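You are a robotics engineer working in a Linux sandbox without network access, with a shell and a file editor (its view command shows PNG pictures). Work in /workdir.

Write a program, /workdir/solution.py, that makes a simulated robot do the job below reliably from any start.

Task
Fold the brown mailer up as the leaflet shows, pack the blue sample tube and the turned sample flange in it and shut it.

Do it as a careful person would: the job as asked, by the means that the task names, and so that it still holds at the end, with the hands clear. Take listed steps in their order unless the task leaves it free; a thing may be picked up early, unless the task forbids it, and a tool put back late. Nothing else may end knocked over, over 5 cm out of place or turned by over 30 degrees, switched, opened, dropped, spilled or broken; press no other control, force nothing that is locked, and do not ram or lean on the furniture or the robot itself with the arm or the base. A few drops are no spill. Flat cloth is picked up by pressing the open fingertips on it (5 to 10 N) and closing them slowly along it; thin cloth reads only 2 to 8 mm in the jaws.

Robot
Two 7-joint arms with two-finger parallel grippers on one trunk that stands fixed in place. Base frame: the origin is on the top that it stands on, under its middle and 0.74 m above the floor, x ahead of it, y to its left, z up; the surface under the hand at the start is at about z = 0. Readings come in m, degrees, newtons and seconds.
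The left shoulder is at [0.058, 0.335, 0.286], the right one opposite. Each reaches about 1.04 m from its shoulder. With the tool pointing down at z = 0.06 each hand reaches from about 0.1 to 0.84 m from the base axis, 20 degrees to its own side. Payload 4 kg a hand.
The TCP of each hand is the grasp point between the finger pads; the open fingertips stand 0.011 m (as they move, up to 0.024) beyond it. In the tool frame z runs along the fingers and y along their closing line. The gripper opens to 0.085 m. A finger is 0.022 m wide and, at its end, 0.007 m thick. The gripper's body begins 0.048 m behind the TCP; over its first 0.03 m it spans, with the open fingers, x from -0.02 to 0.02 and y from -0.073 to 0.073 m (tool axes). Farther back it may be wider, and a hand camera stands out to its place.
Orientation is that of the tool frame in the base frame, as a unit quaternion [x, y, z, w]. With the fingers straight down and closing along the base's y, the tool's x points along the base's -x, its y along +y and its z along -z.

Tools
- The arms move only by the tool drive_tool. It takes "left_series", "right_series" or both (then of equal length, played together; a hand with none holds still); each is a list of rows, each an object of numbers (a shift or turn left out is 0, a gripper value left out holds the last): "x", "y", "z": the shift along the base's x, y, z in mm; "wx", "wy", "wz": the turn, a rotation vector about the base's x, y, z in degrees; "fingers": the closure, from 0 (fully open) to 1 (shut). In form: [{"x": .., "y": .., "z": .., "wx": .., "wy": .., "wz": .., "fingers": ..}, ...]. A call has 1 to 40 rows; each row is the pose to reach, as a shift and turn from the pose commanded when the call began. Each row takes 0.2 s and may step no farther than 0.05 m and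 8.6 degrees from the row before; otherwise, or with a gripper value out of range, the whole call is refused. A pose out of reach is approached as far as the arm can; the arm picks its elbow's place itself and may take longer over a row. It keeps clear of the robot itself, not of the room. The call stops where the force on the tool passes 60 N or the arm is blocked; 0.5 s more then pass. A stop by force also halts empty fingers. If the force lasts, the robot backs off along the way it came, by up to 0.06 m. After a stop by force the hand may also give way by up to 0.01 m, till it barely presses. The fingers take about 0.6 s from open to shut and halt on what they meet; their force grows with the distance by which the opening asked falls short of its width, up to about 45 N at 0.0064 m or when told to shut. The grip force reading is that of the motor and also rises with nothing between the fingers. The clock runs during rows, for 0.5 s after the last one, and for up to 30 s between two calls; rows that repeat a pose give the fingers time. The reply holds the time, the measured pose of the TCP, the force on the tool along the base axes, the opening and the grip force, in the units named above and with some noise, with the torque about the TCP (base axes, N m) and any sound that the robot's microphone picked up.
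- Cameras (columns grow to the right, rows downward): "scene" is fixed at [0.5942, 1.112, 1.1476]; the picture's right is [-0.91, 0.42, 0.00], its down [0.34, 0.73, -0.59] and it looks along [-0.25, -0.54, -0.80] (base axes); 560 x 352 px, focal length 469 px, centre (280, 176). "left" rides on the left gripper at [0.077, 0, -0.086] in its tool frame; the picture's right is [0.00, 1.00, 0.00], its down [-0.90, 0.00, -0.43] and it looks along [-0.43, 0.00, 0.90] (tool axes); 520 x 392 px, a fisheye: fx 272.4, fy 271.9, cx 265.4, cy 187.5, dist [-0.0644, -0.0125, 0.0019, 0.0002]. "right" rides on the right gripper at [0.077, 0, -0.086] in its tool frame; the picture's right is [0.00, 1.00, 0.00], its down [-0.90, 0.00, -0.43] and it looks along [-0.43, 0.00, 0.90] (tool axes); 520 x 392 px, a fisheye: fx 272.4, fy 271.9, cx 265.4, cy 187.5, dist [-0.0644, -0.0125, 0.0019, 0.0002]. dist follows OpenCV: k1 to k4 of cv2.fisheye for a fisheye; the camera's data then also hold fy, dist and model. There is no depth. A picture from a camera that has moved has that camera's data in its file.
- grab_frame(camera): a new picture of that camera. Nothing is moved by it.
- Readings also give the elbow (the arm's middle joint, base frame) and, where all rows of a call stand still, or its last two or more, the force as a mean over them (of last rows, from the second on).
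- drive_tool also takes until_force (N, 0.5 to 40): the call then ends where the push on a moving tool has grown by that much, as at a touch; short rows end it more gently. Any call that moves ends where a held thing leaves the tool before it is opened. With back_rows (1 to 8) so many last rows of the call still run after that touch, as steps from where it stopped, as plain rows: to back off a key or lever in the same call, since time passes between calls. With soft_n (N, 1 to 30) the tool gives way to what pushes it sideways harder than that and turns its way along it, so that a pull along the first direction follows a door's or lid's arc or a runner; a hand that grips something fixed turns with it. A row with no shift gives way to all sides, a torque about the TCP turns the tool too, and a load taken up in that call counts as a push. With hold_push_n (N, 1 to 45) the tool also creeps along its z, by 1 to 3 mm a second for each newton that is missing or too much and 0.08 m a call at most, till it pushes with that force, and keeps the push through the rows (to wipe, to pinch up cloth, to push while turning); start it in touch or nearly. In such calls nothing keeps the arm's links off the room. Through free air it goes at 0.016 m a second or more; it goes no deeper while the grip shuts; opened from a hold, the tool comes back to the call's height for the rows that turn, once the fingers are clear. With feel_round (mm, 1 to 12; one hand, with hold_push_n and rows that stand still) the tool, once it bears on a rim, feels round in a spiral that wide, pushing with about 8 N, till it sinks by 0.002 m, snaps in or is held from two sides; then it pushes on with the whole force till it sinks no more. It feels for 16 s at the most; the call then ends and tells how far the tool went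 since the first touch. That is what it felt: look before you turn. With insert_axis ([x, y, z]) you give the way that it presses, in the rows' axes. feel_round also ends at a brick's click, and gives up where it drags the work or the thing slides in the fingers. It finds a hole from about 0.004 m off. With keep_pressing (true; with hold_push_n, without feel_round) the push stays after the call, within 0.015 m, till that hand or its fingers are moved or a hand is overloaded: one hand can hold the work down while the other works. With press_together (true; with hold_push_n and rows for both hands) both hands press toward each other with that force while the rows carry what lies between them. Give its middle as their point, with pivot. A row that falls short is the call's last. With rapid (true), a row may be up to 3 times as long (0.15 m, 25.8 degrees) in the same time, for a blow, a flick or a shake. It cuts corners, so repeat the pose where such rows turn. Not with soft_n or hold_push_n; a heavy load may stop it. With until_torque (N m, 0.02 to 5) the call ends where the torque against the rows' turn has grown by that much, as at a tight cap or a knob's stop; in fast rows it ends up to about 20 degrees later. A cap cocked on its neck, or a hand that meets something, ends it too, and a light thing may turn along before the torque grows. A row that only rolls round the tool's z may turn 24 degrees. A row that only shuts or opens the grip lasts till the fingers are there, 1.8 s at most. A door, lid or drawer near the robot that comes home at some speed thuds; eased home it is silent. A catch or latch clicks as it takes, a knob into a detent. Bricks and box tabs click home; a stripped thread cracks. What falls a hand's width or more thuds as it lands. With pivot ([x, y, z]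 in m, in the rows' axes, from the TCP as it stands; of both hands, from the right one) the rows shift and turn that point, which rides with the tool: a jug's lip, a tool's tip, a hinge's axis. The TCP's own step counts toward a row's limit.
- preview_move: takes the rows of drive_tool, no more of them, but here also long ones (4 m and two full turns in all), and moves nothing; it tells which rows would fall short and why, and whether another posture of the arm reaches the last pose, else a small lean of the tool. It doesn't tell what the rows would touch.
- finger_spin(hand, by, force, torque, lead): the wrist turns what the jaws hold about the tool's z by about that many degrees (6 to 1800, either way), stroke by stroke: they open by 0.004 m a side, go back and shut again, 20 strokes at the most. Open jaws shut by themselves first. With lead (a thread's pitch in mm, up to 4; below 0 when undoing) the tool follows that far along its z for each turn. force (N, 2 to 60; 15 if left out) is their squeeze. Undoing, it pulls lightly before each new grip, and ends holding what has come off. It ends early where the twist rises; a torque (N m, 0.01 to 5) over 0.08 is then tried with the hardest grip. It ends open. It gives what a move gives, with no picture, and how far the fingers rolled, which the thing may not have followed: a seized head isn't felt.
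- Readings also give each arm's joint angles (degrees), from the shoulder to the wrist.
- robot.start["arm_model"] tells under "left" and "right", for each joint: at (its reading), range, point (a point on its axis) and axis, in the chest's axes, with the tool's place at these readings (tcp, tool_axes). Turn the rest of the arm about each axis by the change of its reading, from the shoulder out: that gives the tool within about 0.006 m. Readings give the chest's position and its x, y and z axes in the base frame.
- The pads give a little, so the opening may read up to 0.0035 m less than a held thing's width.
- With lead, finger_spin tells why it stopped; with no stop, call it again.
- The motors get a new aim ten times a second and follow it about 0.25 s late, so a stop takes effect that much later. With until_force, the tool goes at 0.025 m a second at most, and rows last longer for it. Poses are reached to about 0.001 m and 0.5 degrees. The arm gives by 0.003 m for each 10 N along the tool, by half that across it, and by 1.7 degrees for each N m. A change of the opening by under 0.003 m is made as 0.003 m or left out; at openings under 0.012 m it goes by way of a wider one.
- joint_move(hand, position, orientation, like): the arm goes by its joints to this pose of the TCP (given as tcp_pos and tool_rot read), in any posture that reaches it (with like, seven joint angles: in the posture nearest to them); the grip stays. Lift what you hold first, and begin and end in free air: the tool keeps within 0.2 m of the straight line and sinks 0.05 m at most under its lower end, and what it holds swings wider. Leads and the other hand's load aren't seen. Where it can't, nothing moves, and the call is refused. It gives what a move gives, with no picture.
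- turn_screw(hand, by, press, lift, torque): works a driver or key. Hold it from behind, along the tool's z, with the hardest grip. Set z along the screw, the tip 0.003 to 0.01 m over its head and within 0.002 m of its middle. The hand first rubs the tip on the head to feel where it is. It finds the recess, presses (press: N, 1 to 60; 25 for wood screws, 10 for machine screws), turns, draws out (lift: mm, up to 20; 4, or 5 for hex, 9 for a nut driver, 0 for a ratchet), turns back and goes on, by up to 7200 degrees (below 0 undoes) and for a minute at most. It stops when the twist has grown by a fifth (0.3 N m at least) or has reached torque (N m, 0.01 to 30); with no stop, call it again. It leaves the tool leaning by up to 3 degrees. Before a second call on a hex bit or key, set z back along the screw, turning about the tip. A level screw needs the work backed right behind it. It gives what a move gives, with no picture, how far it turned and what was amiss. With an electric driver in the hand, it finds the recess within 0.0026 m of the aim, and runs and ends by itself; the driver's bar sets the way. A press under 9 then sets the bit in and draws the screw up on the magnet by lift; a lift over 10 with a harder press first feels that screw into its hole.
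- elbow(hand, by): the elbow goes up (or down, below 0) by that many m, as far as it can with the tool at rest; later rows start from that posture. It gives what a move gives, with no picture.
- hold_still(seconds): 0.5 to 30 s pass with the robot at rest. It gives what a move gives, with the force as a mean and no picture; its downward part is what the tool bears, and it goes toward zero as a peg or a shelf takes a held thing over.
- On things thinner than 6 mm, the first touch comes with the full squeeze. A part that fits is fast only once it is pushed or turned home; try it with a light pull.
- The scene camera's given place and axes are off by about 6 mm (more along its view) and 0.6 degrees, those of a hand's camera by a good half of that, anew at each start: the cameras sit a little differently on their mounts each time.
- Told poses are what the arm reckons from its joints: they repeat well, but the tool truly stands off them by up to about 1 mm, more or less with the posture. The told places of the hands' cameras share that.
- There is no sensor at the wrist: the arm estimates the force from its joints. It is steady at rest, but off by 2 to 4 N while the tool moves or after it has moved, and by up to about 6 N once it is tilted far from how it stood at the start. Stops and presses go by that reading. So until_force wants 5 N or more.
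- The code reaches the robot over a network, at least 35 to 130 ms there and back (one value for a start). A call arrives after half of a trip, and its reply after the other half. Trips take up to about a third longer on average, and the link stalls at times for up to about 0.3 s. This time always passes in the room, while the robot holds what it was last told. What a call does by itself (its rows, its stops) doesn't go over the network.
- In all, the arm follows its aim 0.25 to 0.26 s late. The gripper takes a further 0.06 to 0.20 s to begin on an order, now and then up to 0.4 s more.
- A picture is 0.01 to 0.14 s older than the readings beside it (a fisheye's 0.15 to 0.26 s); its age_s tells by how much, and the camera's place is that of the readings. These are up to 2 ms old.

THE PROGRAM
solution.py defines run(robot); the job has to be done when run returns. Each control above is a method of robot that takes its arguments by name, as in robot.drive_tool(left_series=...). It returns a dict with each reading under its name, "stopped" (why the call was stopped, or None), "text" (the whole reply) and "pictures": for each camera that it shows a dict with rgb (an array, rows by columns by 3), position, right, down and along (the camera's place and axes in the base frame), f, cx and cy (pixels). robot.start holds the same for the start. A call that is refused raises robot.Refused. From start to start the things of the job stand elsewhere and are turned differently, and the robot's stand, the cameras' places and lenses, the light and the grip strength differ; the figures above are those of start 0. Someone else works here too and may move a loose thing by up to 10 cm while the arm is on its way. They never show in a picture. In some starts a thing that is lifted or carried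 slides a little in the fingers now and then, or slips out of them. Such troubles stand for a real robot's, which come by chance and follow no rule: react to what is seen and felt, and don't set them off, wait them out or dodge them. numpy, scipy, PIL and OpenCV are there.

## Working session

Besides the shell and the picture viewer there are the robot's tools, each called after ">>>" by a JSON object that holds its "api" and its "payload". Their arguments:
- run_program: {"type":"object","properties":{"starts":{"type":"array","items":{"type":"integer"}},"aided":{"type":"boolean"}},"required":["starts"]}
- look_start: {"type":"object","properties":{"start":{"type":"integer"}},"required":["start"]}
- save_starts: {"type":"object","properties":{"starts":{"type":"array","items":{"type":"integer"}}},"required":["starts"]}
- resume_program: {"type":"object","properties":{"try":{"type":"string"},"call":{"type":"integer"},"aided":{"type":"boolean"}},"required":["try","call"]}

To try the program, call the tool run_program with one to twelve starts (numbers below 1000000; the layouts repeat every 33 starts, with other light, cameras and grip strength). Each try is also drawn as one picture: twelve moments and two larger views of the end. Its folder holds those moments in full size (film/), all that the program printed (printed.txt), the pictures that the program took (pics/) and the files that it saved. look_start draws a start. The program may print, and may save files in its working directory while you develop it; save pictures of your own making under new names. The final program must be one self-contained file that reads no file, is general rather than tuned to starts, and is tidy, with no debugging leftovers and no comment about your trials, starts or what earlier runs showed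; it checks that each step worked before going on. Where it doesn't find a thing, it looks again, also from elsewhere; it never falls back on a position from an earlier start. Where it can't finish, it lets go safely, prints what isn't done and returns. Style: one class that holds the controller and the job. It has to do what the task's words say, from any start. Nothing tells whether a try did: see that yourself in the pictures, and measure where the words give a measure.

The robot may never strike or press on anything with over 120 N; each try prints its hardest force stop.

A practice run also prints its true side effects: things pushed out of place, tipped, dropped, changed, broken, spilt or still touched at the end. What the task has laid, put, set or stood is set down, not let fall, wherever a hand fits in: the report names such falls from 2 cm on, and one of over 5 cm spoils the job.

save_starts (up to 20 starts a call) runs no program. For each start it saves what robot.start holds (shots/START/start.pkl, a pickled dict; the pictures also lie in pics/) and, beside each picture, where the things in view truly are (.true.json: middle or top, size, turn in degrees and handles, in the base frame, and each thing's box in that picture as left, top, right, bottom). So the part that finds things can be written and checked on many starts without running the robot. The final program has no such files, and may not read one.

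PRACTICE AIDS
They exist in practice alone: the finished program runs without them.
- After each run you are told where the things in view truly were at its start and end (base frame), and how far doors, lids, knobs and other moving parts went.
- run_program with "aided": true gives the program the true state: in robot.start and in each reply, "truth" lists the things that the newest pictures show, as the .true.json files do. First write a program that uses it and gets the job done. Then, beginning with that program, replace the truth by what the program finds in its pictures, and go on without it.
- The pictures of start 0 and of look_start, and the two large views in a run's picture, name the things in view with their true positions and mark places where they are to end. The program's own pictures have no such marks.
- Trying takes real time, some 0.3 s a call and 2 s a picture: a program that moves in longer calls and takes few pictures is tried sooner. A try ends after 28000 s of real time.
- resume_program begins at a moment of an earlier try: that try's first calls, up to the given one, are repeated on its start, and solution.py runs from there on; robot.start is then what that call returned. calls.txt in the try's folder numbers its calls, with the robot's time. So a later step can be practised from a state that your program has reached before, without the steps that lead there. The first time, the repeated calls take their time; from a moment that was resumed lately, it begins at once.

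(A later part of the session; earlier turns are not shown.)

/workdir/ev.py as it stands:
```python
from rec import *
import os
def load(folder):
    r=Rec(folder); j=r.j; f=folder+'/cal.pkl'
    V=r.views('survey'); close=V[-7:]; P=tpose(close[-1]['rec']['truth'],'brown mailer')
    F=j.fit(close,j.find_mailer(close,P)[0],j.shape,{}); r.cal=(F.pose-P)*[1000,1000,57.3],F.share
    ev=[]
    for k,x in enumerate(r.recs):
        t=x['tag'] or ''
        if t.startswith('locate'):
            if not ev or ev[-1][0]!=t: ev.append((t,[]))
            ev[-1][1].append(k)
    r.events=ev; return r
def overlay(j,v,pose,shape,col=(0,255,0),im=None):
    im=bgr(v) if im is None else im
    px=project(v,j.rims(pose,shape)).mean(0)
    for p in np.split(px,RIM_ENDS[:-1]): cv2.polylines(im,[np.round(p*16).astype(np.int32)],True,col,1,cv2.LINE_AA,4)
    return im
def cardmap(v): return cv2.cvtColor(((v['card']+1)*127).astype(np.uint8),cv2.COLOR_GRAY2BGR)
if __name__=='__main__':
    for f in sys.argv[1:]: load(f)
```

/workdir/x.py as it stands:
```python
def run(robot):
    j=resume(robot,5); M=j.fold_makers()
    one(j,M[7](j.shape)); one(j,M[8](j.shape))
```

```bash
cd /workdir && wc -l src/*.py dev.py xr.py x.py sim.py fake.py ev.py t20.py build.py && cat build.py && cat src/a_head.py
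```

```text
   309 src/a_head.py
   365 src/b_arm.py
   280 src/c_fold.py
   108 src/d_do.py
   375 src/e_plan.py
   155 src/f_items.py
   158 src/g_see.py
    89 src/h_find.py
   110 src/i_fit.py
    48 src/j_job.py
   113 dev.py
    18 xr.py
     3 x.py
    80 sim.py
    84 fake.py
    21 ev.py
    19 t20.py
     8 build.py
  2343 total
import sys,glob
# usage: build.py [devfile]  -> solution.py
parts=[open(f).read().rstrip('\n') for f in sorted(glob.glob('src/[a-y]_*.py'))]
txt=parts[0]+'\n\n\n'+'\n\n'.join(parts[1:])+'\n'
open('lib.py','w').write(txt)
if len(sys.argv)>1:
    for f in sys.argv[1:]: txt+='\n\n'+open(f).read()
    open('solution.py','w').write(txt)
"""Fold a roll-end mailer from its flat blank, pack a tube and a flange in it and shut it.

World lengths are in metres. Everything about the mailer is in millimetres in its own frame:
the origin is on the table under the middle of its floor, x runs along the front wall and
y points to the lid. Angles are in degrees unless they are joint angles.
"""
import re
from collections import namedtuple
from functools import cache, partial

import cv2
import numpy as np
from scipy import linalg, ndimage, optimize, sparse
from scipy.sparse.csgraph import dijkstra
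from scipy.spatial import cKDTree
from scipy.spatial.transform import Rotation

import os; SH=float(os.environ.get("SH",0.6)); TR=float(os.environ.get("TR",0.5))
HANDS = ("left", "right")
OTHER = {"left": "right", "right": "left"}
UP = np.array([0.0, 0.0, 1.0])
GAZE = np.array([0.0, -0.26, 0.966])  # middle of what the fingers leave free of a picture, in the camera's axes
OPEN = 85.0  # widest gap of the fingers, mm
CARD = 3.0  # thickness of the card, mm
ITEM_SIZES = {"tube": (0.045, 0.013), "flange": (0.0, 0.027)}  # half length of the core, and radius round it
ITEM_WIDTHS = {"tube": 19.0, "flange": 52.0}  # mm
SPARE = 22.0  # how much wider than a thing the fingers open to take it, mm
GRID, GRID_STEP = (25, 45, 36), 0.03  # mailer poses that the planner weighs: depth, length, turn
TABLE_CELLS = np.moveaxis(np.mgrid[-50:51, -80:81, 0:1][..., 0], 0, -1) / 100  # a map of the table, in its frame
REGRIP = 25.0  # cost of one more grip or push, in seconds
ITEM_COST = 50.0  # cost of putting a thing aside
FOLDED = {"front": 90, "back": 90, "lid": 90, "tuck": 90, **{
    name + mark: 90 for name in ("front ear", "back ear", "outer", "top", "inner", "wing") for mark in "+-"}}
LOCKED = {side: {"front": 88, "back": 88, **{name + mark: 90 for name in ("front ear", "back ear", "outer", "top", "inner")}}
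          for side, mark in ((1, "+"), (-1, "-"))}

# A fingertip pose in the mailer's frame. pace is in mm per row, then is what follows on arrival.
Key = namedtuple("Key", "tip rot gap pace then give", defaults=(0.0, 20.0, None, None))
# One two-handed fold: alternative lists of keys for the working hand, the mailer's shapes on the
# way, where the other hand may hold it and how hard, the least angles that creases must keep,
# and the force with which the hold pushes sideways against the stroke.
Fold = namedtuple("Fold", "name strokes shapes holds force least brace", defaults=((0, 0),))
# Over the grid of poses: a fold's slack and the slack for moving the mailer before it; the
# footprints of the fold and of the mailer before it.
Stage = namedtuple("Stage", "slack free busy covered")
# A move of the flat blank: a hand, its key and the direction in which it pushes an edge (None if it
# rubs on top); the poses of the blank on the way, and those with which the key goes.
Push = namedtuple("Push", "hand key inward way track")
Policy = namedtuple("Policy", "here moved onward")
Fit = namedtuple("Fit", "pose shape share doubt doubts")


class Failed(Exception):
    """A step did not work."""


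def mirrored(points):
    return [(-x, y) for x, y in reversed(points)]


def blank_panels():
    """name: (parent, point on the crease, crease axis, outline on the flat blank)."""
    notch = [(10 * np.cos(a), -121.5 + 10 * np.sin(a)) for a in np.linspace(np.pi, 0, 5)]
    tuck = [(86.5, 236.4), (86.5, 271), (85, 278), (81.5, 284.5), (74.5, 290), (65, 292.5)]
    panels = {
        "floor": (None, (0, 0), (1, 0), [(-103.2, -59), (103.2, -59), (103.2, 59), (-103.2, 59)]),
        "front": ("floor", (0, -59), (-1, 0),
                  [(-100, -59), (-100, -121.5)] + notch + [(100, -121.5), (100, -59)]),
        "back": ("floor", (0, 59), (1, 0), [(-100, 59), (100, 59), (100, 122), (-100, 122)]),
        "lid": ("back", (0, 122), (1, 0), [(-92, 122), (92, 122), (92, 236.4), (-92, 236.4)]),
        "tuck": ("lid", (0, 236.4), (1, 0), tuck + mirrored(tuck)),
    }
    ear = [(100, 61.7), (150.5, 61.7), (154.5, 65.5), (154.5, 103), (129.5, 117.3), (100, 119)]
    tab = [(233, 19), (235, 20), (235, 41), (233, 42), (233, 53), (173.1, 55.2)]
    inner = [(x, -y) for x, y in reversed(tab)] + tab
    wing = [(92, 124), (100, 125.5), (109.5, 129.7), (118, 136), (128.5, 147), (137, 158), (145.3, 172),
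            (145.3, 210.5), (92, 229.5)]
    for side, mark in ((1, "+"), (-1, "-")):
        for name, parent, crease, outline in (
                ("front ear", "front", 100, [(x, -y) for x, y in reversed(ear)]),
                ("back ear", "back", 100, ear),
                ("outer", "floor", 103.2, [(103.2, -59), (166.3, -59), (166.3, 59), (103.2, 59)]),
                ("top", "outer" + mark, 166.3, [(166.3, -55.2), (173.1, -55.2), (173.1, 55.2), (166.3, 55.2)]),
                ("inner", "top" + mark, 173.1, inner),
                ("wing", "lid", 92, wing)):
            panels[name + mark] = (parent, (side * crease, 0), (0, -side),
                                   outline if side > 0 else mirrored(outline))
    return {name: (parent, np.array([*point, CARD / 2]), np.array([*axis, 0.0]), np.array(outline, float))
            for name, (parent, point, axis, outline) in panels.items()}


PANELS = blank_panels()


def unit(vector):
    vector = np.asarray(vector, float)
    return vector / np.linalg.norm(vector, axis=-1, keepdims=True)


def turn(axis, degrees):
    return Rotation.from_rotvec(np.asarray(axis, float) * np.radians(degrees)).as_matrix()


def spin(angle, first=0, second=1):
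    """Rotation matrices that turn one coordinate axis toward another by angles in radians."""
    angle = np.asarray(angle, float)
    rot = np.zeros(angle.shape + (3, 3)) + np.eye(3)
    rot[..., first, first] = rot[..., second, second] = np.cos(angle)
    rot[..., second, first] = np.sin(angle)
    rot[..., first, second] = -np.sin(angle)
    return rot


def wrap(angle):
    return (angle + np.pi) % (2 * np.pi) - np.pi


def heading(degrees):
    return np.array([np.cos(np.radians(degrees)), np.sin(np.radians(degrees))])


def attitude(camera, lean=(0, 0)):
    """Tool axes with the fingers down, the camera to one side and the wrist leaning toward x and y."""
    along = -unit([*np.tan(np.radians(lean)), 1.0])
    side = np.array([*camera, 0.0])
    side = unit(side - along * (side @ along))
    return np.column_stack([side, np.cross(along, side), along])


def tip_reach(gap):
    """How far the fingertips stand beyond the TCP at a gap, both in mm."""
    return np.sqrt(57.5 ** 2 - (np.asarray(gap) / 2 - 5.7) ** 2) - 33.0


def panel_frames(shape):
    """Rotation and shift that take each panel from the flat blank to a shape (crease angles by name)."""
    frames = {None: (np.eye(3), np.zeros(3))}
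    for name, (parent, point, axis, _) in PANELS.items():
        rot, shift = frames[parent]
        bend = turn(axis, shape.get(name, 0.0))
        frames[name] = (rot @ bend, shift + rot @ (point - bend @ point))
    return frames


def rim_points(outline, spacing):
    """Evenly spaced points round an outline, and its outward normals there."""
    points, normals = [], []
    for start, end in zip(outline, np.roll(outline, -1, axis=0)):
        count = max(1, round(np.linalg.norm(end - start) / spacing))
        points.append(start + np.outer((np.arange(count) + 0.5) / count, end - start))
        normals.append(np.tile(unit([end[1] - start[1], start[0] - end[0]]), (count, 1)))
    return np.vstack(points), np.vstack(normals)


RIMS = {name: np.array([np.pad(rim_points(panel[3], 5)[0], ((0, 0), (0, 1)), constant_values=height) for height in (0, CARD)])
        for name, panel in PANELS.items()}  # points round each panel on its two faces
RIM_ENDS = np.cumsum([rim.shape[1] for rim in RIMS.values()])
RIM_NEXT, RIM_LAST = (np.concatenate([np.roll(part, shift) for part in np.split(np.arange(RIM_ENDS[-1]), RIM_ENDS[:-1])])
                      for shift in (-1, 1))
RIM_NORMALS = np.vstack([rim_points(panel[3], 5)[1] for panel in PANELS.values()])
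RIM_SMOOTH = (RIM_NORMALS[RIM_NEXT] * RIM_NORMALS[RIM_LAST]).sum(-1) > 0.8


@cache
def panel_points(name, spacing, filled):
    """Points on the rim of a panel of the flat blank and, if filled, all over it."""
    outline = PANELS[name][3]
    flat = np.vstack([outline, rim_points(outline, spacing)[0]])
    if filled:
        low, high = outline.min(0), outline.max(0)
        grid = np.mgrid[low[0]:high[0]:spacing, low[1]:high[1]:spacing].reshape(2, -1).T
        contour = outline.astype(np.float32)
        flat = np.vstack([flat] + [p for p in grid if cv2.pointPolygonTest(contour, tuple(p), False) > 0])
    return np.column_stack([flat, np.full(len(flat), CARD / 2)])


def card_points(shape, spacing, filled=True):
    """Points on the mailer in a shape, in its own frame, in metres."""
    frames = panel_frames(shape)
    cloud = np.vstack([panel_points(name, spacing, filled) @ frames[name][0].T + frames[name][1] for name in PANELS])
    return cloud[np.unique(np.round(cloud / (0.6 * spacing)), axis=0, return_index=True)[1]] / 1000


def hand_balls(gap):
    """Spheres that cover a hand: centres in the tool frame and radii, in metres."""
    tip = float(tip_reach(gap))
    balls = [(0, side * y, z, r) for side in (1, -1) for y, z, r in (
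        (gap / 2 + 4, tip - 10, 11), (gap / 2 + 7, tip - 29, 14), (gap / 2 + 14, tip - 49, 19),
        (42 + gap / 8, -62, 21))]
    balls += [(0, 0, -80, 36), (0, 0, -115, 42), (0, 0, -160, 44), (0, 0, -210, 45), (0, 0, -260, 46),
              (0, 0, -309, 56), (76, 0, -102, 27), (52, 24, -176, 28), (52, -24, -176, 28)]
    balls = np.array(balls) / 1000
    return balls[:, :3], balls[:, 3]


def placed(pose, points):
    """Points of a thing's own frame in the world, for one pose (x, y, yaw) or many."""
    pose = np.asarray(pose, float)
    return points @ np.swapaxes(spin(pose[..., 2]), -1, -2) + (pose * [1, 1, 0])[..., None, :]


def local(pose, points):
    """World points in the frame of a thing at a pose (x, y, yaw)."""
    return (points - np.array([pose[0], pose[1], 0.0])) @ spin(pose[2])


def tool_pose(pose, key):
    """TCP position and tool axes in the world for a key, with the mailer at one pose or many."""
    tcp = (np.asarray(key.tip, float) - key.rot[:, 2] * tip_reach(key.gap)) / 1000
    return placed(pose, tcp[None])[..., 0, :], spin(np.asarray(pose)[..., 2]) @ key.rot


def ball_gap(first, first_radii, second, second_radii):
    """Least distance between two sets of spheres."""
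    square = ((first ** 2).sum(-1)[..., :, None] + (second ** 2).sum(-1)[..., None, :]
              - 2 * first @ np.swapaxes(second, -1, -2))
    return (np.sqrt(np.maximum(square, 0)) - first_radii[:, None] - second_radii).min((-1, -2))


def duration(turns):
    """Roughly the seconds that an arm needs for turns of its six joints."""
    return (np.abs(turns) * [2.2, 2.2, 2.2, 1.7, 1.7, 1.7]).max(-1)


def composed(pose, step):
    """Poses after steps that are given in the frames of those poses."""
    cos, sin = np.cos(pose[..., 2]), np.sin(pose[..., 2])
    return pose + np.stack([cos * step[..., 0] - sin * step[..., 1], sin * step[..., 0] + cos * step[..., 1],
                            step[..., 2] + 0 * cos], axis=-1)


def between(first, second, spacing=0.012):
    """Poses of the mailer on the straight way from one pose to another."""
    step = np.r_[second[:2] - first[:2], wrap(second[2] - first[2])]
    return first + np.outer(np.linspace(0, 1, 2 + int(np.linalg.norm(step * [1, 1, 0.25]) / spacing)), step)


def key_balls(key):
    """The spheres of a hand at a key, in the mailer's frame."""
    position, rot = tool_pose(np.zeros(3), key)
    centres, radii = hand_balls(key.gap)
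    return position + centres @ rot.T, radii


def raised(key, height):
    """The key lifted so that the lowest corner of the fingertips is at a height over it."""
    return key._replace(tip=np.asarray(key.tip) + (height + 11 * abs(key.rot[2, 0])) * UP)


def withdrawn(key, distance):
    """The key drawn back along the fingers."""
    return key._replace(tip=np.asarray(key.tip) - distance * key.rot[:, 2], pace=20.0, then=None)


def told_place(picture):
    """Position and axes (right, down, along) of a picture's camera."""
    return np.array(picture["position"], float), np.column_stack([picture[axis] for axis in ("right", "down", "along")])


def project(picture, points):
    """Pixel positions of world points in a picture."""
    x, y, z = np.moveaxis((points - picture["position"]) @ picture["axes"], -1, 0)
    radius = np.hypot(x, y) + 1e-9
    angle = np.minimum(np.arctan2(radius, z), 1.4)
    if picture.get("model") == "fisheye":
        spread = angle * np.polyval([*picture["dist"][::-1], 1], angle ** 2)
    else:
        spread = np.tan(angle)
    return np.stack([picture["cx"] + picture["f"] * spread * x / radius,
                     picture["cy"] + picture.get("fy", picture["f"]) * spread * y / radius], axis=-1)


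def rays(picture, stride):
    """Directions, in the camera's axes, of the middles of square blocks of pixels."""
    rows, columns = np.indices(np.array(picture["rgb"].shape[:2]) // stride) * stride + (stride - 1) / 2
    x, y = (columns - picture["cx"]) / picture["f"], (rows - picture["cy"]) / picture.get("fy", picture["f"])
    if picture.get("model") != "fisheye":
        return unit(np.dstack([x, y, np.ones_like(x)]))
    spread, angles = np.hypot(x, y) + 1e-9, np.linspace(0, 1.45, 60)
    angle = np.interp(spread, angles * np.polyval([*picture["dist"][::-1], 1], angles ** 2), angles)
    return np.dstack([np.sin(angle) * x / spread, np.sin(angle) * y / spread, np.cos(angle)])


def hidden(origin, directions, centres, radii):
    """Which rays from an origin meet any of some spheres that do not hold the origin."""
    offsets = centres - origin[..., None, :]
    square = (offsets ** 2).sum(-1) - radii ** 2
    return (directions @ np.swapaxes(offsets, -1, -2) > np.sqrt(np.where(square > 0, square, np.inf))[..., None, :]).any(-1)


def sampled(image, pixels):
    """Values of an image between its pixels, zero outside it."""
    return ndimage.map_coordinates(image, np.moveaxis(pixels[..., ::-1], -1, 0), order=1)


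def lattice(spans, steps):
    """All combinations of evenly spaced numbers, each from minus to plus its span."""
    axes = [np.arange(-int(span / step), int(span / step) + 1) * step for span, step in zip(spans, steps)]
    return np.stack(np.meshgrid(*axes, indexing="ij"), axis=-1).reshape(-1, len(axes))


def box_rim(half_x, half_y, height, spacing):
    """Points round a level rectangle."""
    flat = rim_points(np.array([(-1, -1), (1, -1), (1, 1), (-1, 1)]) * [half_x, half_y], spacing)[0]
    return np.column_stack([flat, np.full(len(flat), height)])


def circle(radius, height, count=24):
    return np.array([(*(radius * heading(angle)), height) for angle in np.arange(count) * 360 / count])
```

```bash
cd /workdir && cat src/b_arm.py src/j_job.py
```

```text
class MailerJob:
    """The controller of the two arms and the job that they do."""

    def __init__(self, robot):
        self.robot = robot
        self.reading = robot.start
        self.random = np.random.default_rng(0)
        self.aim = {hand: self.measured(hand) for hand in HANDS}
        self.gap = {hand: OPEN for hand in HANDS}
        self.shoulder, self.links, self.eye = {}, {}, {}
        for hand in HANDS:
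            model = robot.start["arm_model"][hand]
            points = np.array(model["point"] + [model["tcp"]]) + robot.start["chest position"]
            self.shoulder[hand] = np.array([points[0, 0], points[0, 1], points[1, 2]])
            self.links[hand] = np.linalg.norm(np.diff(points[1::2], axis=0), axis=1)
            (position, rot), (place, axes) = self.aim[hand], told_place(robot.start["pictures"][hand])
            self.eye[hand] = ((place - position) @ rot, rot.T @ axes)  # the hand's camera in the tool frame
        self.table = None  # pose of the table top
        self.leaflet = None  # pose of the leaflet's stand
        self.clutter = np.ones(TABLE_CELLS.shape[:2])  # over the table: distance from things that are not of the job
        self.items = {}  # poses of the things to pack that still lie on the table
        self.pose = None  # pose of the mailer
        self.shape = dict.fromkeys(FOLDED, 0.0)  # its crease angles
        self.holder = None  # the hand that holds the mailer
        self.load = None  # the hand that carries a thing, and the thing's spheres in its tool frame
        self.sounds = []
        self.hold_lists = {}
        self.casts = {}  # each camera's tint of the grey mat
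        # How each camera sits off its told place (mm, degrees) and how far it blurs edges outward (pixels).
        self.mounts = {camera: np.zeros(7) for camera in (*HANDS, "scene")}
        self.mount_spread = np.diag(np.outer([1, 1, 1.8], [3.5] * 3 + [0.35] * 4).ravel() ** 2)

    # ---- Arm model: the elbow stays above the line from shoulder to wrist.

    def measured(self, hand):
        return (np.array(self.reading[hand + "_tcp_pos"], float),
                Rotation.from_quat(self.reading[hand + "_tool_rot"]).as_matrix())

    def joints(self, hand, position, rot):
        """Six joint angles that reach tool poses, and the slack left to reach and joint limits."""
        upper, fore, tool = self.links[hand]
        wrist = position - tool * rot[..., 2] - self.shoulder[hand]
        distance = np.linalg.norm(wrist, axis=-1)
        pan = np.arctan2(wrist[..., 1], wrist[..., 0])
        bend = np.arccos(np.clip((distance ** 2 - upper ** 2 - fore ** 2) / (2 * upper * fore), -1, 1))
        lift = (np.arccos(wrist[..., 2] / distance)
                - np.arctan2(fore * np.sin(bend), upper + fore * np.cos(bend)))
        rest = np.swapaxes(spin(pan) @ spin(lift + bend, 2, 0), -1, -2) @ (rot * [-1, -1, 1])
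        angles = np.stack([pan, lift, bend, np.arctan2(rest[..., 1, 2], rest[..., 0, 2]),
                           np.arccos(np.clip(rest[..., 2, 2], -1, 1)),
                           np.arctan2(rest[..., 2, 1], -rest[..., 2, 0])], axis=-1)
        return angles, np.minimum(self.joint_slack(hand, angles), np.minimum(distance - 0.25, 0.722 - distance))

    def posture(self, hand):
        """The joint angles at which an arm stands."""
        angles = self.joints(hand, *self.aim[hand])[0]
        roll = np.radians(self.reading[hand + "_joint angles"][6]) * (1 if hand == "left" else -1)
        return np.r_[angles[:5], roll + wrap(angles[5] - roll)]

    def joint_slack(self, hand, angles):
        """Distance from the joints' limits; the wrist also keeps in front of the mast and off the shoulder's axis."""
        least, most = (-100, 150) if hand == "left" else (-150, 100)
        low, high = np.radians([[least, -40, 10, -140, 14, -170], [most, 100, 146, 140, 113, 170]])
        radius = np.sin(np.cumsum(angles[..., 1:3], axis=-1)) @ self.links[hand][:2]
        return np.minimum((np.minimum(angles - low, high - angles) * [0.3, 0.3, 1.0, 0.3, 0.3, 0.2]).min(-1),
                          radius - 0.2)

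    def forward(self, hand, angles):
        """TCP position, tool axes and elbow for six joint angles."""
        upper, fore, tool = self.links[hand]
        pan, lift, bend, twist, flex, roll = np.moveaxis(angles, -1, 0)
        elbow = self.shoulder[hand] + upper * (spin(pan) @ spin(lift, 2, 0))[..., 2]
        forearm = spin(pan) @ spin(lift + bend, 2, 0)
        rot = forearm @ spin(twist) @ spin(flex, 2, 0) @ spin(roll) * [-1, -1, 1]
        return elbow + fore * forearm[..., 2] + tool * rot[..., 2], rot, elbow

    def arm_balls(self, hand, position, rot, elbow, gap):
        """Spheres that cover the hand, the forearm and the upper arm."""
        centres, radii = hand_balls(gap)
        wrist = position - self.links[hand][2] * rot[..., 2]
        limbs = [wrist + (elbow - wrist) * share for share in (0.25, 0.5, 0.75, 1.0)]
        limbs += [elbow + (self.shoulder[hand] - elbow) * share for share in (0.2, 0.4, 0.6)]
        return (np.concatenate([position[..., None, :] + centres @ np.swapaxes(rot, -1, -2),
                                np.stack(limbs, axis=-2)], axis=-2),
                np.r_[radii, 0.05, 0.05, 0.055, 0.07, 0.055, 0.055, 0.055])

    def present_balls(self, hand):
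        return self.arm_balls(hand, *self.measured(hand), np.array(self.reading[hand + "_elbow"]), self.gap[hand])

    # ---- Room model

    def room_distance(self, points):
        """Distance of points from the leaflet, the window and rail behind the table, and small things."""
        along, depth, height = np.moveaxis(local(self.leaflet, points), -1, 0)
        profile = np.maximum(np.maximum(0.453 * height - 0.891 * (depth + 0.0965), height - 0.265),
                             0.976 * (depth - 0.0965) + 0.216 * height)
        beyond = np.abs(along) - 0.21
        distance = (np.hypot(np.maximum(profile, 0), np.maximum(beyond, 0))
                    + np.minimum(np.maximum(profile, beyond), 0))
        x, y, _ = np.moveaxis(local(self.table, points), -1, 0)
        small = self.clutter[np.clip(x * 100 + 50.5, 0, 100).astype(int), np.clip(y * 100 + 80.5, 0, 160).astype(int)]
        return np.minimum.reduce([distance, 0.39 - x, np.maximum(0.33 - x, height - 0.1),
                                  np.hypot(small, np.maximum(height - 0.075, 0)) - 0.01])

    @staticmethod
    def post_distance(points, x, y, height):
        return np.sqrt((points[..., 0] - x) ** 2 + (points[..., 1] - y) ** 2
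                       + np.maximum(points[..., 2] - height, 0) ** 2)

    def trunk_distance(self, points):
        """Distance of points from the camera mast and the columns of the arms."""
        distance = np.minimum(self.post_distance(points, -0.015, 0, 1.0) - 0.04,
                              self.post_distance(points, 0.015, 0, 0.08) - 0.07)
        for x, y, z in self.shoulder.values():
            distance = np.minimum(distance, self.post_distance(points, x, y, z) - 0.06)
        return distance

    def item_distance(self, points, items=None):
        """Distance of points from the things to pack."""
        distance = np.ones(points.shape[:-1])
        for name, pose in (self.items if items is None else items).items():
            half, radius = ITEM_SIZES[name]
            x, y, z = np.moveaxis(local(pose, points), -1, 0)
            distance = np.minimum(distance, np.sqrt(np.maximum(np.abs(x) - half, 0) ** 2 + y ** 2
                                                    + np.maximum(z - 0.01, 0) ** 2) - radius)
        return distance

    def table_margin(self, points):
        """How far points lie inside the table's edges."""
        return ([0.4, 0.7] - np.abs(local(self.table, points)[..., :2])).min(-1)

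    def arm_clearance(self, balls, radii):
        """Clearance of an arm's spheres from the room and the trunk."""
        return np.minimum((self.room_distance(balls) - radii).min(-1),
                          (self.trunk_distance(balls[..., :-3, :]) - radii[:-3]).min(-1))

    def reach(self, hand, position, rot, gap):
        """Joint angles, slack and spheres of an arm at tool poses."""
        angles, slack = self.joints(hand, position, rot)
        balls, radii = self.arm_balls(hand, position, rot, self.forward(hand, angles)[2], gap)
        return angles, np.minimum(slack, self.arm_clearance(balls, radii) - 0.01), balls, radii

    # ---- Motion

    def call(self, control, **arguments):
        try:
            self.reading = getattr(self.robot, control)(**arguments)
        except self.robot.Refused as refusal:
            raise Failed(f"the robot refused a move ({refusal})") from refusal
        self.sounds += [line for line in self.reading["text"].splitlines() if "click" in line.lower()]
        return self.reading

    def drive(self, ways, **options):
        """Lead hands through lists of (position, axes, gap, metres per row); False if stopped short."""
        rows = {hand: [] for hand in ways}
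        last = {hand: (*self.aim[hand], self.gap[hand]) for hand in ways}
        for goals in zip(*ways.values()):
            turns = [Rotation.from_matrix(goal[1] @ last[hand][1].T).as_rotvec()
                     for hand, goal in zip(ways, goals)]
            count = max(max(np.linalg.norm(goal[0] - last[hand][0]) / goal[3], np.linalg.norm(rotvec) / 0.145,
                            abs(goal[2] - last[hand][2]) / (2000 * goal[3]))
                        for hand, goal, rotvec in zip(ways, goals, turns))
            count = max(1, int(np.ceil(count - 1e-6)))
            for hand, (position, rot, gap, _), rotvec in zip(ways, goals, turns):
                start, start_rot, start_gap = last[hand]
                for share in np.arange(1, count + 1) / count:
                    rows[hand].append((start + (position - start) * share,
                                       Rotation.from_rotvec(rotvec * share).as_matrix() @ start_rot,
                                       start_gap + (gap - start_gap) * share))
                last[hand] = (position, rot, gap)
        while any(rows.values()):
            size = min(self.chunk_size(hand, rows[hand]) for hand in rows)
            stop = self.call("drive_tool", **options, **{
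                hand + "_series": [self.row(hand, *goal) for goal in rows[hand][:size]] for hand in rows})["stopped"]
            if stop:
                rows = {hand: rows.get(hand, [(*self.aim[hand], self.gap[hand])] * max(map(len, rows.values())))
                        for hand in {*rows, self.holder} - {None}}
                self.aim = {hand: self.measured(hand) for hand in HANDS}
                if "left the tool" not in stop or self.load is not None:
                    return False
                size = min(int(re.search(r"\d+", stop).group()), len(rows[next(iter(ways))]) - 1)
                self.gap.update({hand: rows[hand][size][2] for hand in rows})
                return self.drive({hand: [(*goal, 0.049) for goal in rows[hand][size:]] for hand in rows}, **options)
            for hand in rows:
                self.aim[hand], self.gap[hand] = rows[hand][:size][-1][:2], rows[hand][:size][-1][2]
            rows = {hand: rows[hand][size:] for hand in rows}
        return True

    def chunk_size(self, hand, rows):
        """How many rows fit in one call; their turn from its start must stay short of a half turn."""
        for index, (_, rot, _) in enumerate(rows[:40]):
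            if np.trace(rot @ self.aim[hand][1].T) < -0.9:
                return index
        return 40

    def row(self, hand, position, rot, gap):
        shift = (position - self.aim[hand][0]) * 1000
        rotvec = Rotation.from_matrix(rot @ self.aim[hand][1].T).as_rotvec(degrees=True)
        values = [*shift, *rotvec, np.clip(1 - gap / OPEN, 0, 1)]
        return dict(zip(("x", "y", "z", "wx", "wy", "wz", "fingers"), map(float, values)))

    def opening(self, hand):
        return self.reading[hand + "_opening"] * 1000

    def force(self, hand):
        return np.array(self.reading[hand + "_wrist_force"], float)

    def move(self, hand, position=None, rot=None, gap=None, pace=0.04, **options):
        goal = (self.aim[hand][0] if position is None else position, self.aim[hand][1] if rot is None else rot,
                self.gap[hand] if gap is None else gap, pace)
        return self.drive({hand: [goal]}, **options)

    def settle(self, hand):
        """In free air: take up any difference between where the hand is and where it was sent."""
        position, rot = self.aim[hand]
        for _ in range(3):
            found, found_rot = self.measured(hand)
            if np.linalg.norm(found - position) < 0.002 and np.trace(found_rot @ rot.T) > 2.9995:
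                return
            self.aim[hand] = (found, found_rot)
            self.move(hand, position, rot)
        self.aim[hand] = self.measured(hand)
        raise Failed(f"the {hand} hand does not get where it is sent")

    def straighten(self, hand):
        """In free air: bring an elbow that has swung sideways back over the line from shoulder to wrist."""
        angles = self.joints(hand, *self.aim[hand])[0]
        if np.linalg.norm(self.forward(hand, angles)[2] - self.reading[hand + "_elbow"]) > 0.04:
            self.call("elbow", hand=hand, by=0.3)
        if abs(self.reading[hand + "_joint angles"][2]) > 50 and self.aim[hand][0][2] > 0.2:
            pan, lift, bend, twist, flex, roll = np.degrees(angles)
            side = 1 if hand == "left" else -1
            self.call("joint_move", hand=hand, position=list(map(float, self.aim[hand][0])),
                      orientation=list(map(float, Rotation.from_matrix(self.aim[hand][1]).as_quat())),
                      like=list(map(float, (-side * pan, lift, 0, bend, side * twist, flex, side * roll))))

    def free_space(self, hand, gap):
        """A function that gives the clearance of an arm at joint angles from everything around it.

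        Till the table has been surveyed, the hand stays above the height of what may stand on it.
        """
        card = cKDTree(placed(self.pose, card_points(self.shape, 12))) if self.pose is not None else None
        other = self.present_balls(OTHER[hand])

        def clearance(angles):
            position, rot, elbow = self.forward(hand, angles)
            balls, radii = self.arm_balls(hand, position, rot, elbow, gap)
            if self.load is not None and self.load[0] == hand:
                balls = np.concatenate([position[:, None] + self.load[1] @ np.swapaxes(rot, -1, -2), balls], axis=1)
                radii = np.r_[self.load[2], radii]
            near = np.minimum(self.item_distance(balls), balls[..., 2])
            if card is None:
                near[:, :9] -= 0.28
            else:
                near = np.minimum(near, card.query(balls, distance_upper_bound=0.15)[0])
            return np.minimum.reduce([(near - radii).min(-1), self.arm_clearance(balls, radii) - 0.005,
                                      ball_gap(balls, radii, *other) - 0.015,
                                      self.joint_slack(hand, angles) + 0.02])
        return clearance

    def route(self, hand, goal, clearance):
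        """A list of joint angles that leads to a goal with room to spare, or None."""
        start = self.posture(hand)
        ends = np.array([start, goal])
        allowed = np.minimum(clearance(ends) - 0.002, 0.02)
        weight = np.array([0.6, 0.6, 0.5, 0.3, 0.35, 0.1])

        def passable(first, second):
            count = 2 + int(np.abs((second - first) * weight).sum() / 0.012)
            angles = np.linspace(first, second, count)
            away = np.abs((angles[:, None] - ends) * weight).sum(-1)
            return (clearance(angles) >= np.minimum((allowed + 0.1 * away).min(-1), 0.02)).all()

        def lifted(angles, height):
            position, rot, _ = self.forward(hand, angles)
            return angles + wrap(self.joints(hand, position + height * UP, rot)[0] - angles)

        paths = [np.array([start, lifted(start, a), lifted(goal, b), goal])
                 for a in (0, 0.05, 0.12, 0.2, 0.3) for b in (0, 0.05, 0.12, 0.2, 0.3)]
        for path in sorted(paths, key=lambda path: duration(np.diff(path, axis=0)).sum()):
            if all(passable(a, b) for a, b in zip(path, path[1:])):
                return path
        trees = [([start], [0]), ([goal], [0])]
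        for attempt in range(900):
            aim = start + (goal - start) * self.random.uniform() + self.random.normal(size=6) * [.7, .4, .4, .5, .5, .7]
            tips = {}
            for side in (attempt % 2, 1 - attempt % 2):
                nodes, parents = trees[side]
                distance = np.abs((np.array(nodes) - aim) * weight).sum(-1)
                parent = distance.argmin()
                if not tips:
                    aim = nodes[parent] + (aim - nodes[parent]) * min(1, 0.15 / distance[parent])
                if not passable(nodes[parent], aim):
                    break
                nodes.append(aim)
                parents.append(parent)
                tips[side] = [len(nodes) - 1]
                while tips[side][-1]:
                    tips[side].append(parents[tips[side][-1]])
            if len(tips) == 2:
                nodes = [trees[0][0][i] for i in tips[0][::-1]] + [trees[1][0][i] for i in tips[1][1:]]
                path = [0]
                while path[-1] < len(nodes) - 1:
                    path.append(next(i for i in range(len(nodes) - 1, path[-1], -1)
                                     if i == path[-1] + 1 or passable(nodes[path[-1]], nodes[i])))
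                return np.array(nodes)[path]
        return None

    def travel(self, hand, position, rot, gap=None, insist=True):
        """Bring a hand through free air to a pose, moving the other one aside if it is free and in the way."""
        gap = self.gap[hand] if gap is None else gap
        goal = self.joints(hand, position, rot)[0]
        path = self.route(hand, goal, self.free_space(hand, max(gap, self.gap[hand])))
        if path is None and insist and self.holder is None:
            self.park(OTHER[hand], self.reach(hand, position, rot, gap)[2:], wide=True)
            path = self.route(hand, goal, self.free_space(hand, max(gap, self.gap[hand])))
        if path is None:
            raise Failed(f"no free way for the {hand} hand")
        way, last = [], self.aim[hand]
        angles = np.vstack([np.linspace(a, b, 2 + int(np.abs(b - a).max() / 0.01))[1:]
                            for a, b in zip(path, path[1:])])
        poses = list(zip(*self.forward(hand, angles)[:2]))
        for this, following in zip(poses, poses[1:]):
            if np.linalg.norm(following[0] - last[0]) > 0.045 or np.trace(following[1] @ last[1].T) < 2.98:
                way.append((*this, gap, 0.049))
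                last = this
        way.append((position, rot, gap, 0.049))
        for part in np.array_split(np.arange(len(way)), 1 + len(way) // 22):
            if not self.drive({hand: way[part[0]:part[-1] + 1]}):
                raise Failed(f"the {hand} hand met something on its way")
            self.straighten(hand)
        self.settle(hand)

    def travel_to_best(self, hand, positions, rots, costs, gap=None):
        """Bring a hand to the cheapest of some poses to which there is a free way."""
        gap = self.gap[hand] if gap is None else gap
        clearance = self.free_space(hand, max(gap, self.gap[hand]))
        for index in np.argsort(costs)[:4]:
            if np.isfinite(costs[index]) and self.route(
                    hand, self.joints(hand, positions[index], rots[index])[0], clearance) is not None:
                self.travel(hand, positions[index], rots[index], gap, insist=False)
                return True
        return False

    def travel_costs(self, hand, positions, rots):
        """Seconds to each of some poses; endless where a pose is out of reach or cramped."""
        angles, slack = self.joints(hand, positions, rots)
        good = np.flatnonzero(slack > 0.02)
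        good = good[self.free_space(hand, OPEN)(angles[good]) > 0.03]
        costs = np.full(len(angles), np.inf)
        costs[good] = duration(angles[good] - self.posture(hand))
        return costs

    def park(self, hand, avoid, wide=False):
        """Take a hand up and out of the way of some spheres; if wide, far over to its own side."""
        pan, radius, height, roll = (lattice((2.4, 0.06, 0.06, 2), (0.2, 0.06, 0.06, 0.5)) + [0, 0.34, 0.33, 0]).T
        positions = self.shoulder[hand] * [1, 1, 0] + radius[:, None] * spin(pan)[..., 0] + height[:, None] * UP
        rots = spin(pan - roll) @ attitude((1, 0))
        balls, radii = self.reach(hand, positions, rots, self.gap[hand])[2:]
        distance, nearest = cKDTree(avoid[0]).query(balls)
        room = (distance - radii - avoid[1][nearest]).min(-1)
        costs = (self.travel_costs(hand, positions, rots) + 60 * np.maximum(0.12 - room, 0)
                 + (8 if wide else 1) * np.abs(pan - (1 if hand == "left" else -1)))
        if not self.travel_to_best(hand, positions, rots, costs):
            raise Failed(f"the {hand} hand cannot get out of the way")
    # ---- The job

    def fold_makers(self):
        """For each fold, in the leaflet's order: a function from the mailer's shape to the fold."""
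        wall = self.wall_grips((-40, -65))
        return [self.front_fold, self.handle_fold, self.back_fold,
                *(partial(self.ear_fold, side=side, sign=sign) for sign in (-1, 1) for side in (1, -1)),
                partial(self.side_fold, side=-1, holds=self.holds([(45, -5), (62, -5)], 45)),
                partial(self.lock_fold, side=-1),
                partial(self.side_fold, side=1, holds=wall), partial(self.lock_fold, side=1, holds=wall),
                partial(self.wing_fold, side=1), partial(self.wing_fold, side=-1), self.tuck_fold, self.lid_fold]

    def make_fold(self, index, maker):
        """Do a fold, again if need be, till the cameras show that it holds."""
        for _ in range(3):
            fold = maker(self.shape)
            if fold.name.startswith("inner wall") and self.shape["front"] < 82:
                self.bring(index, fold)
                self.attempt(self.lead, np.array([self.pose, self.pose]))
                self.locate()
            self.attempt(self.perform, fold, *self.bring(index, fold))
            self.locate(fold.least)
            if all(self.shape[name] > least for name, least in fold.least.items()):
                return
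        raise Failed(f"the {fold.name} does not stay folded")

    def pack(self, name):
        """Put a thing into the mailer, again if need be, till it has been set down there."""
        for _ in range(6):
            done = self.attempt(self.put_in, name)
            self.locate()
            if done and self.in_mailer(self.items[name]):
                return
        raise Failed(f"the {name} cannot be put into the mailer")

    def work(self):
        self.survey()
        makers, folds = self.fold_makers(), []
        for maker in makers:
            folds.append(maker(folds[-1].shapes[-1] if folds else self.shape))
        self.chart(folds)
        for index, maker in enumerate(makers[:-1]):
            self.make_fold(index, maker)
        self.bring(len(folds) - 1, self.lid_fold(self.shape))
        for name in ITEM_SIZES:
            self.pack(name)
        self.items = {}
        self.make_fold(len(folds) - 1, self.lid_fold)
```

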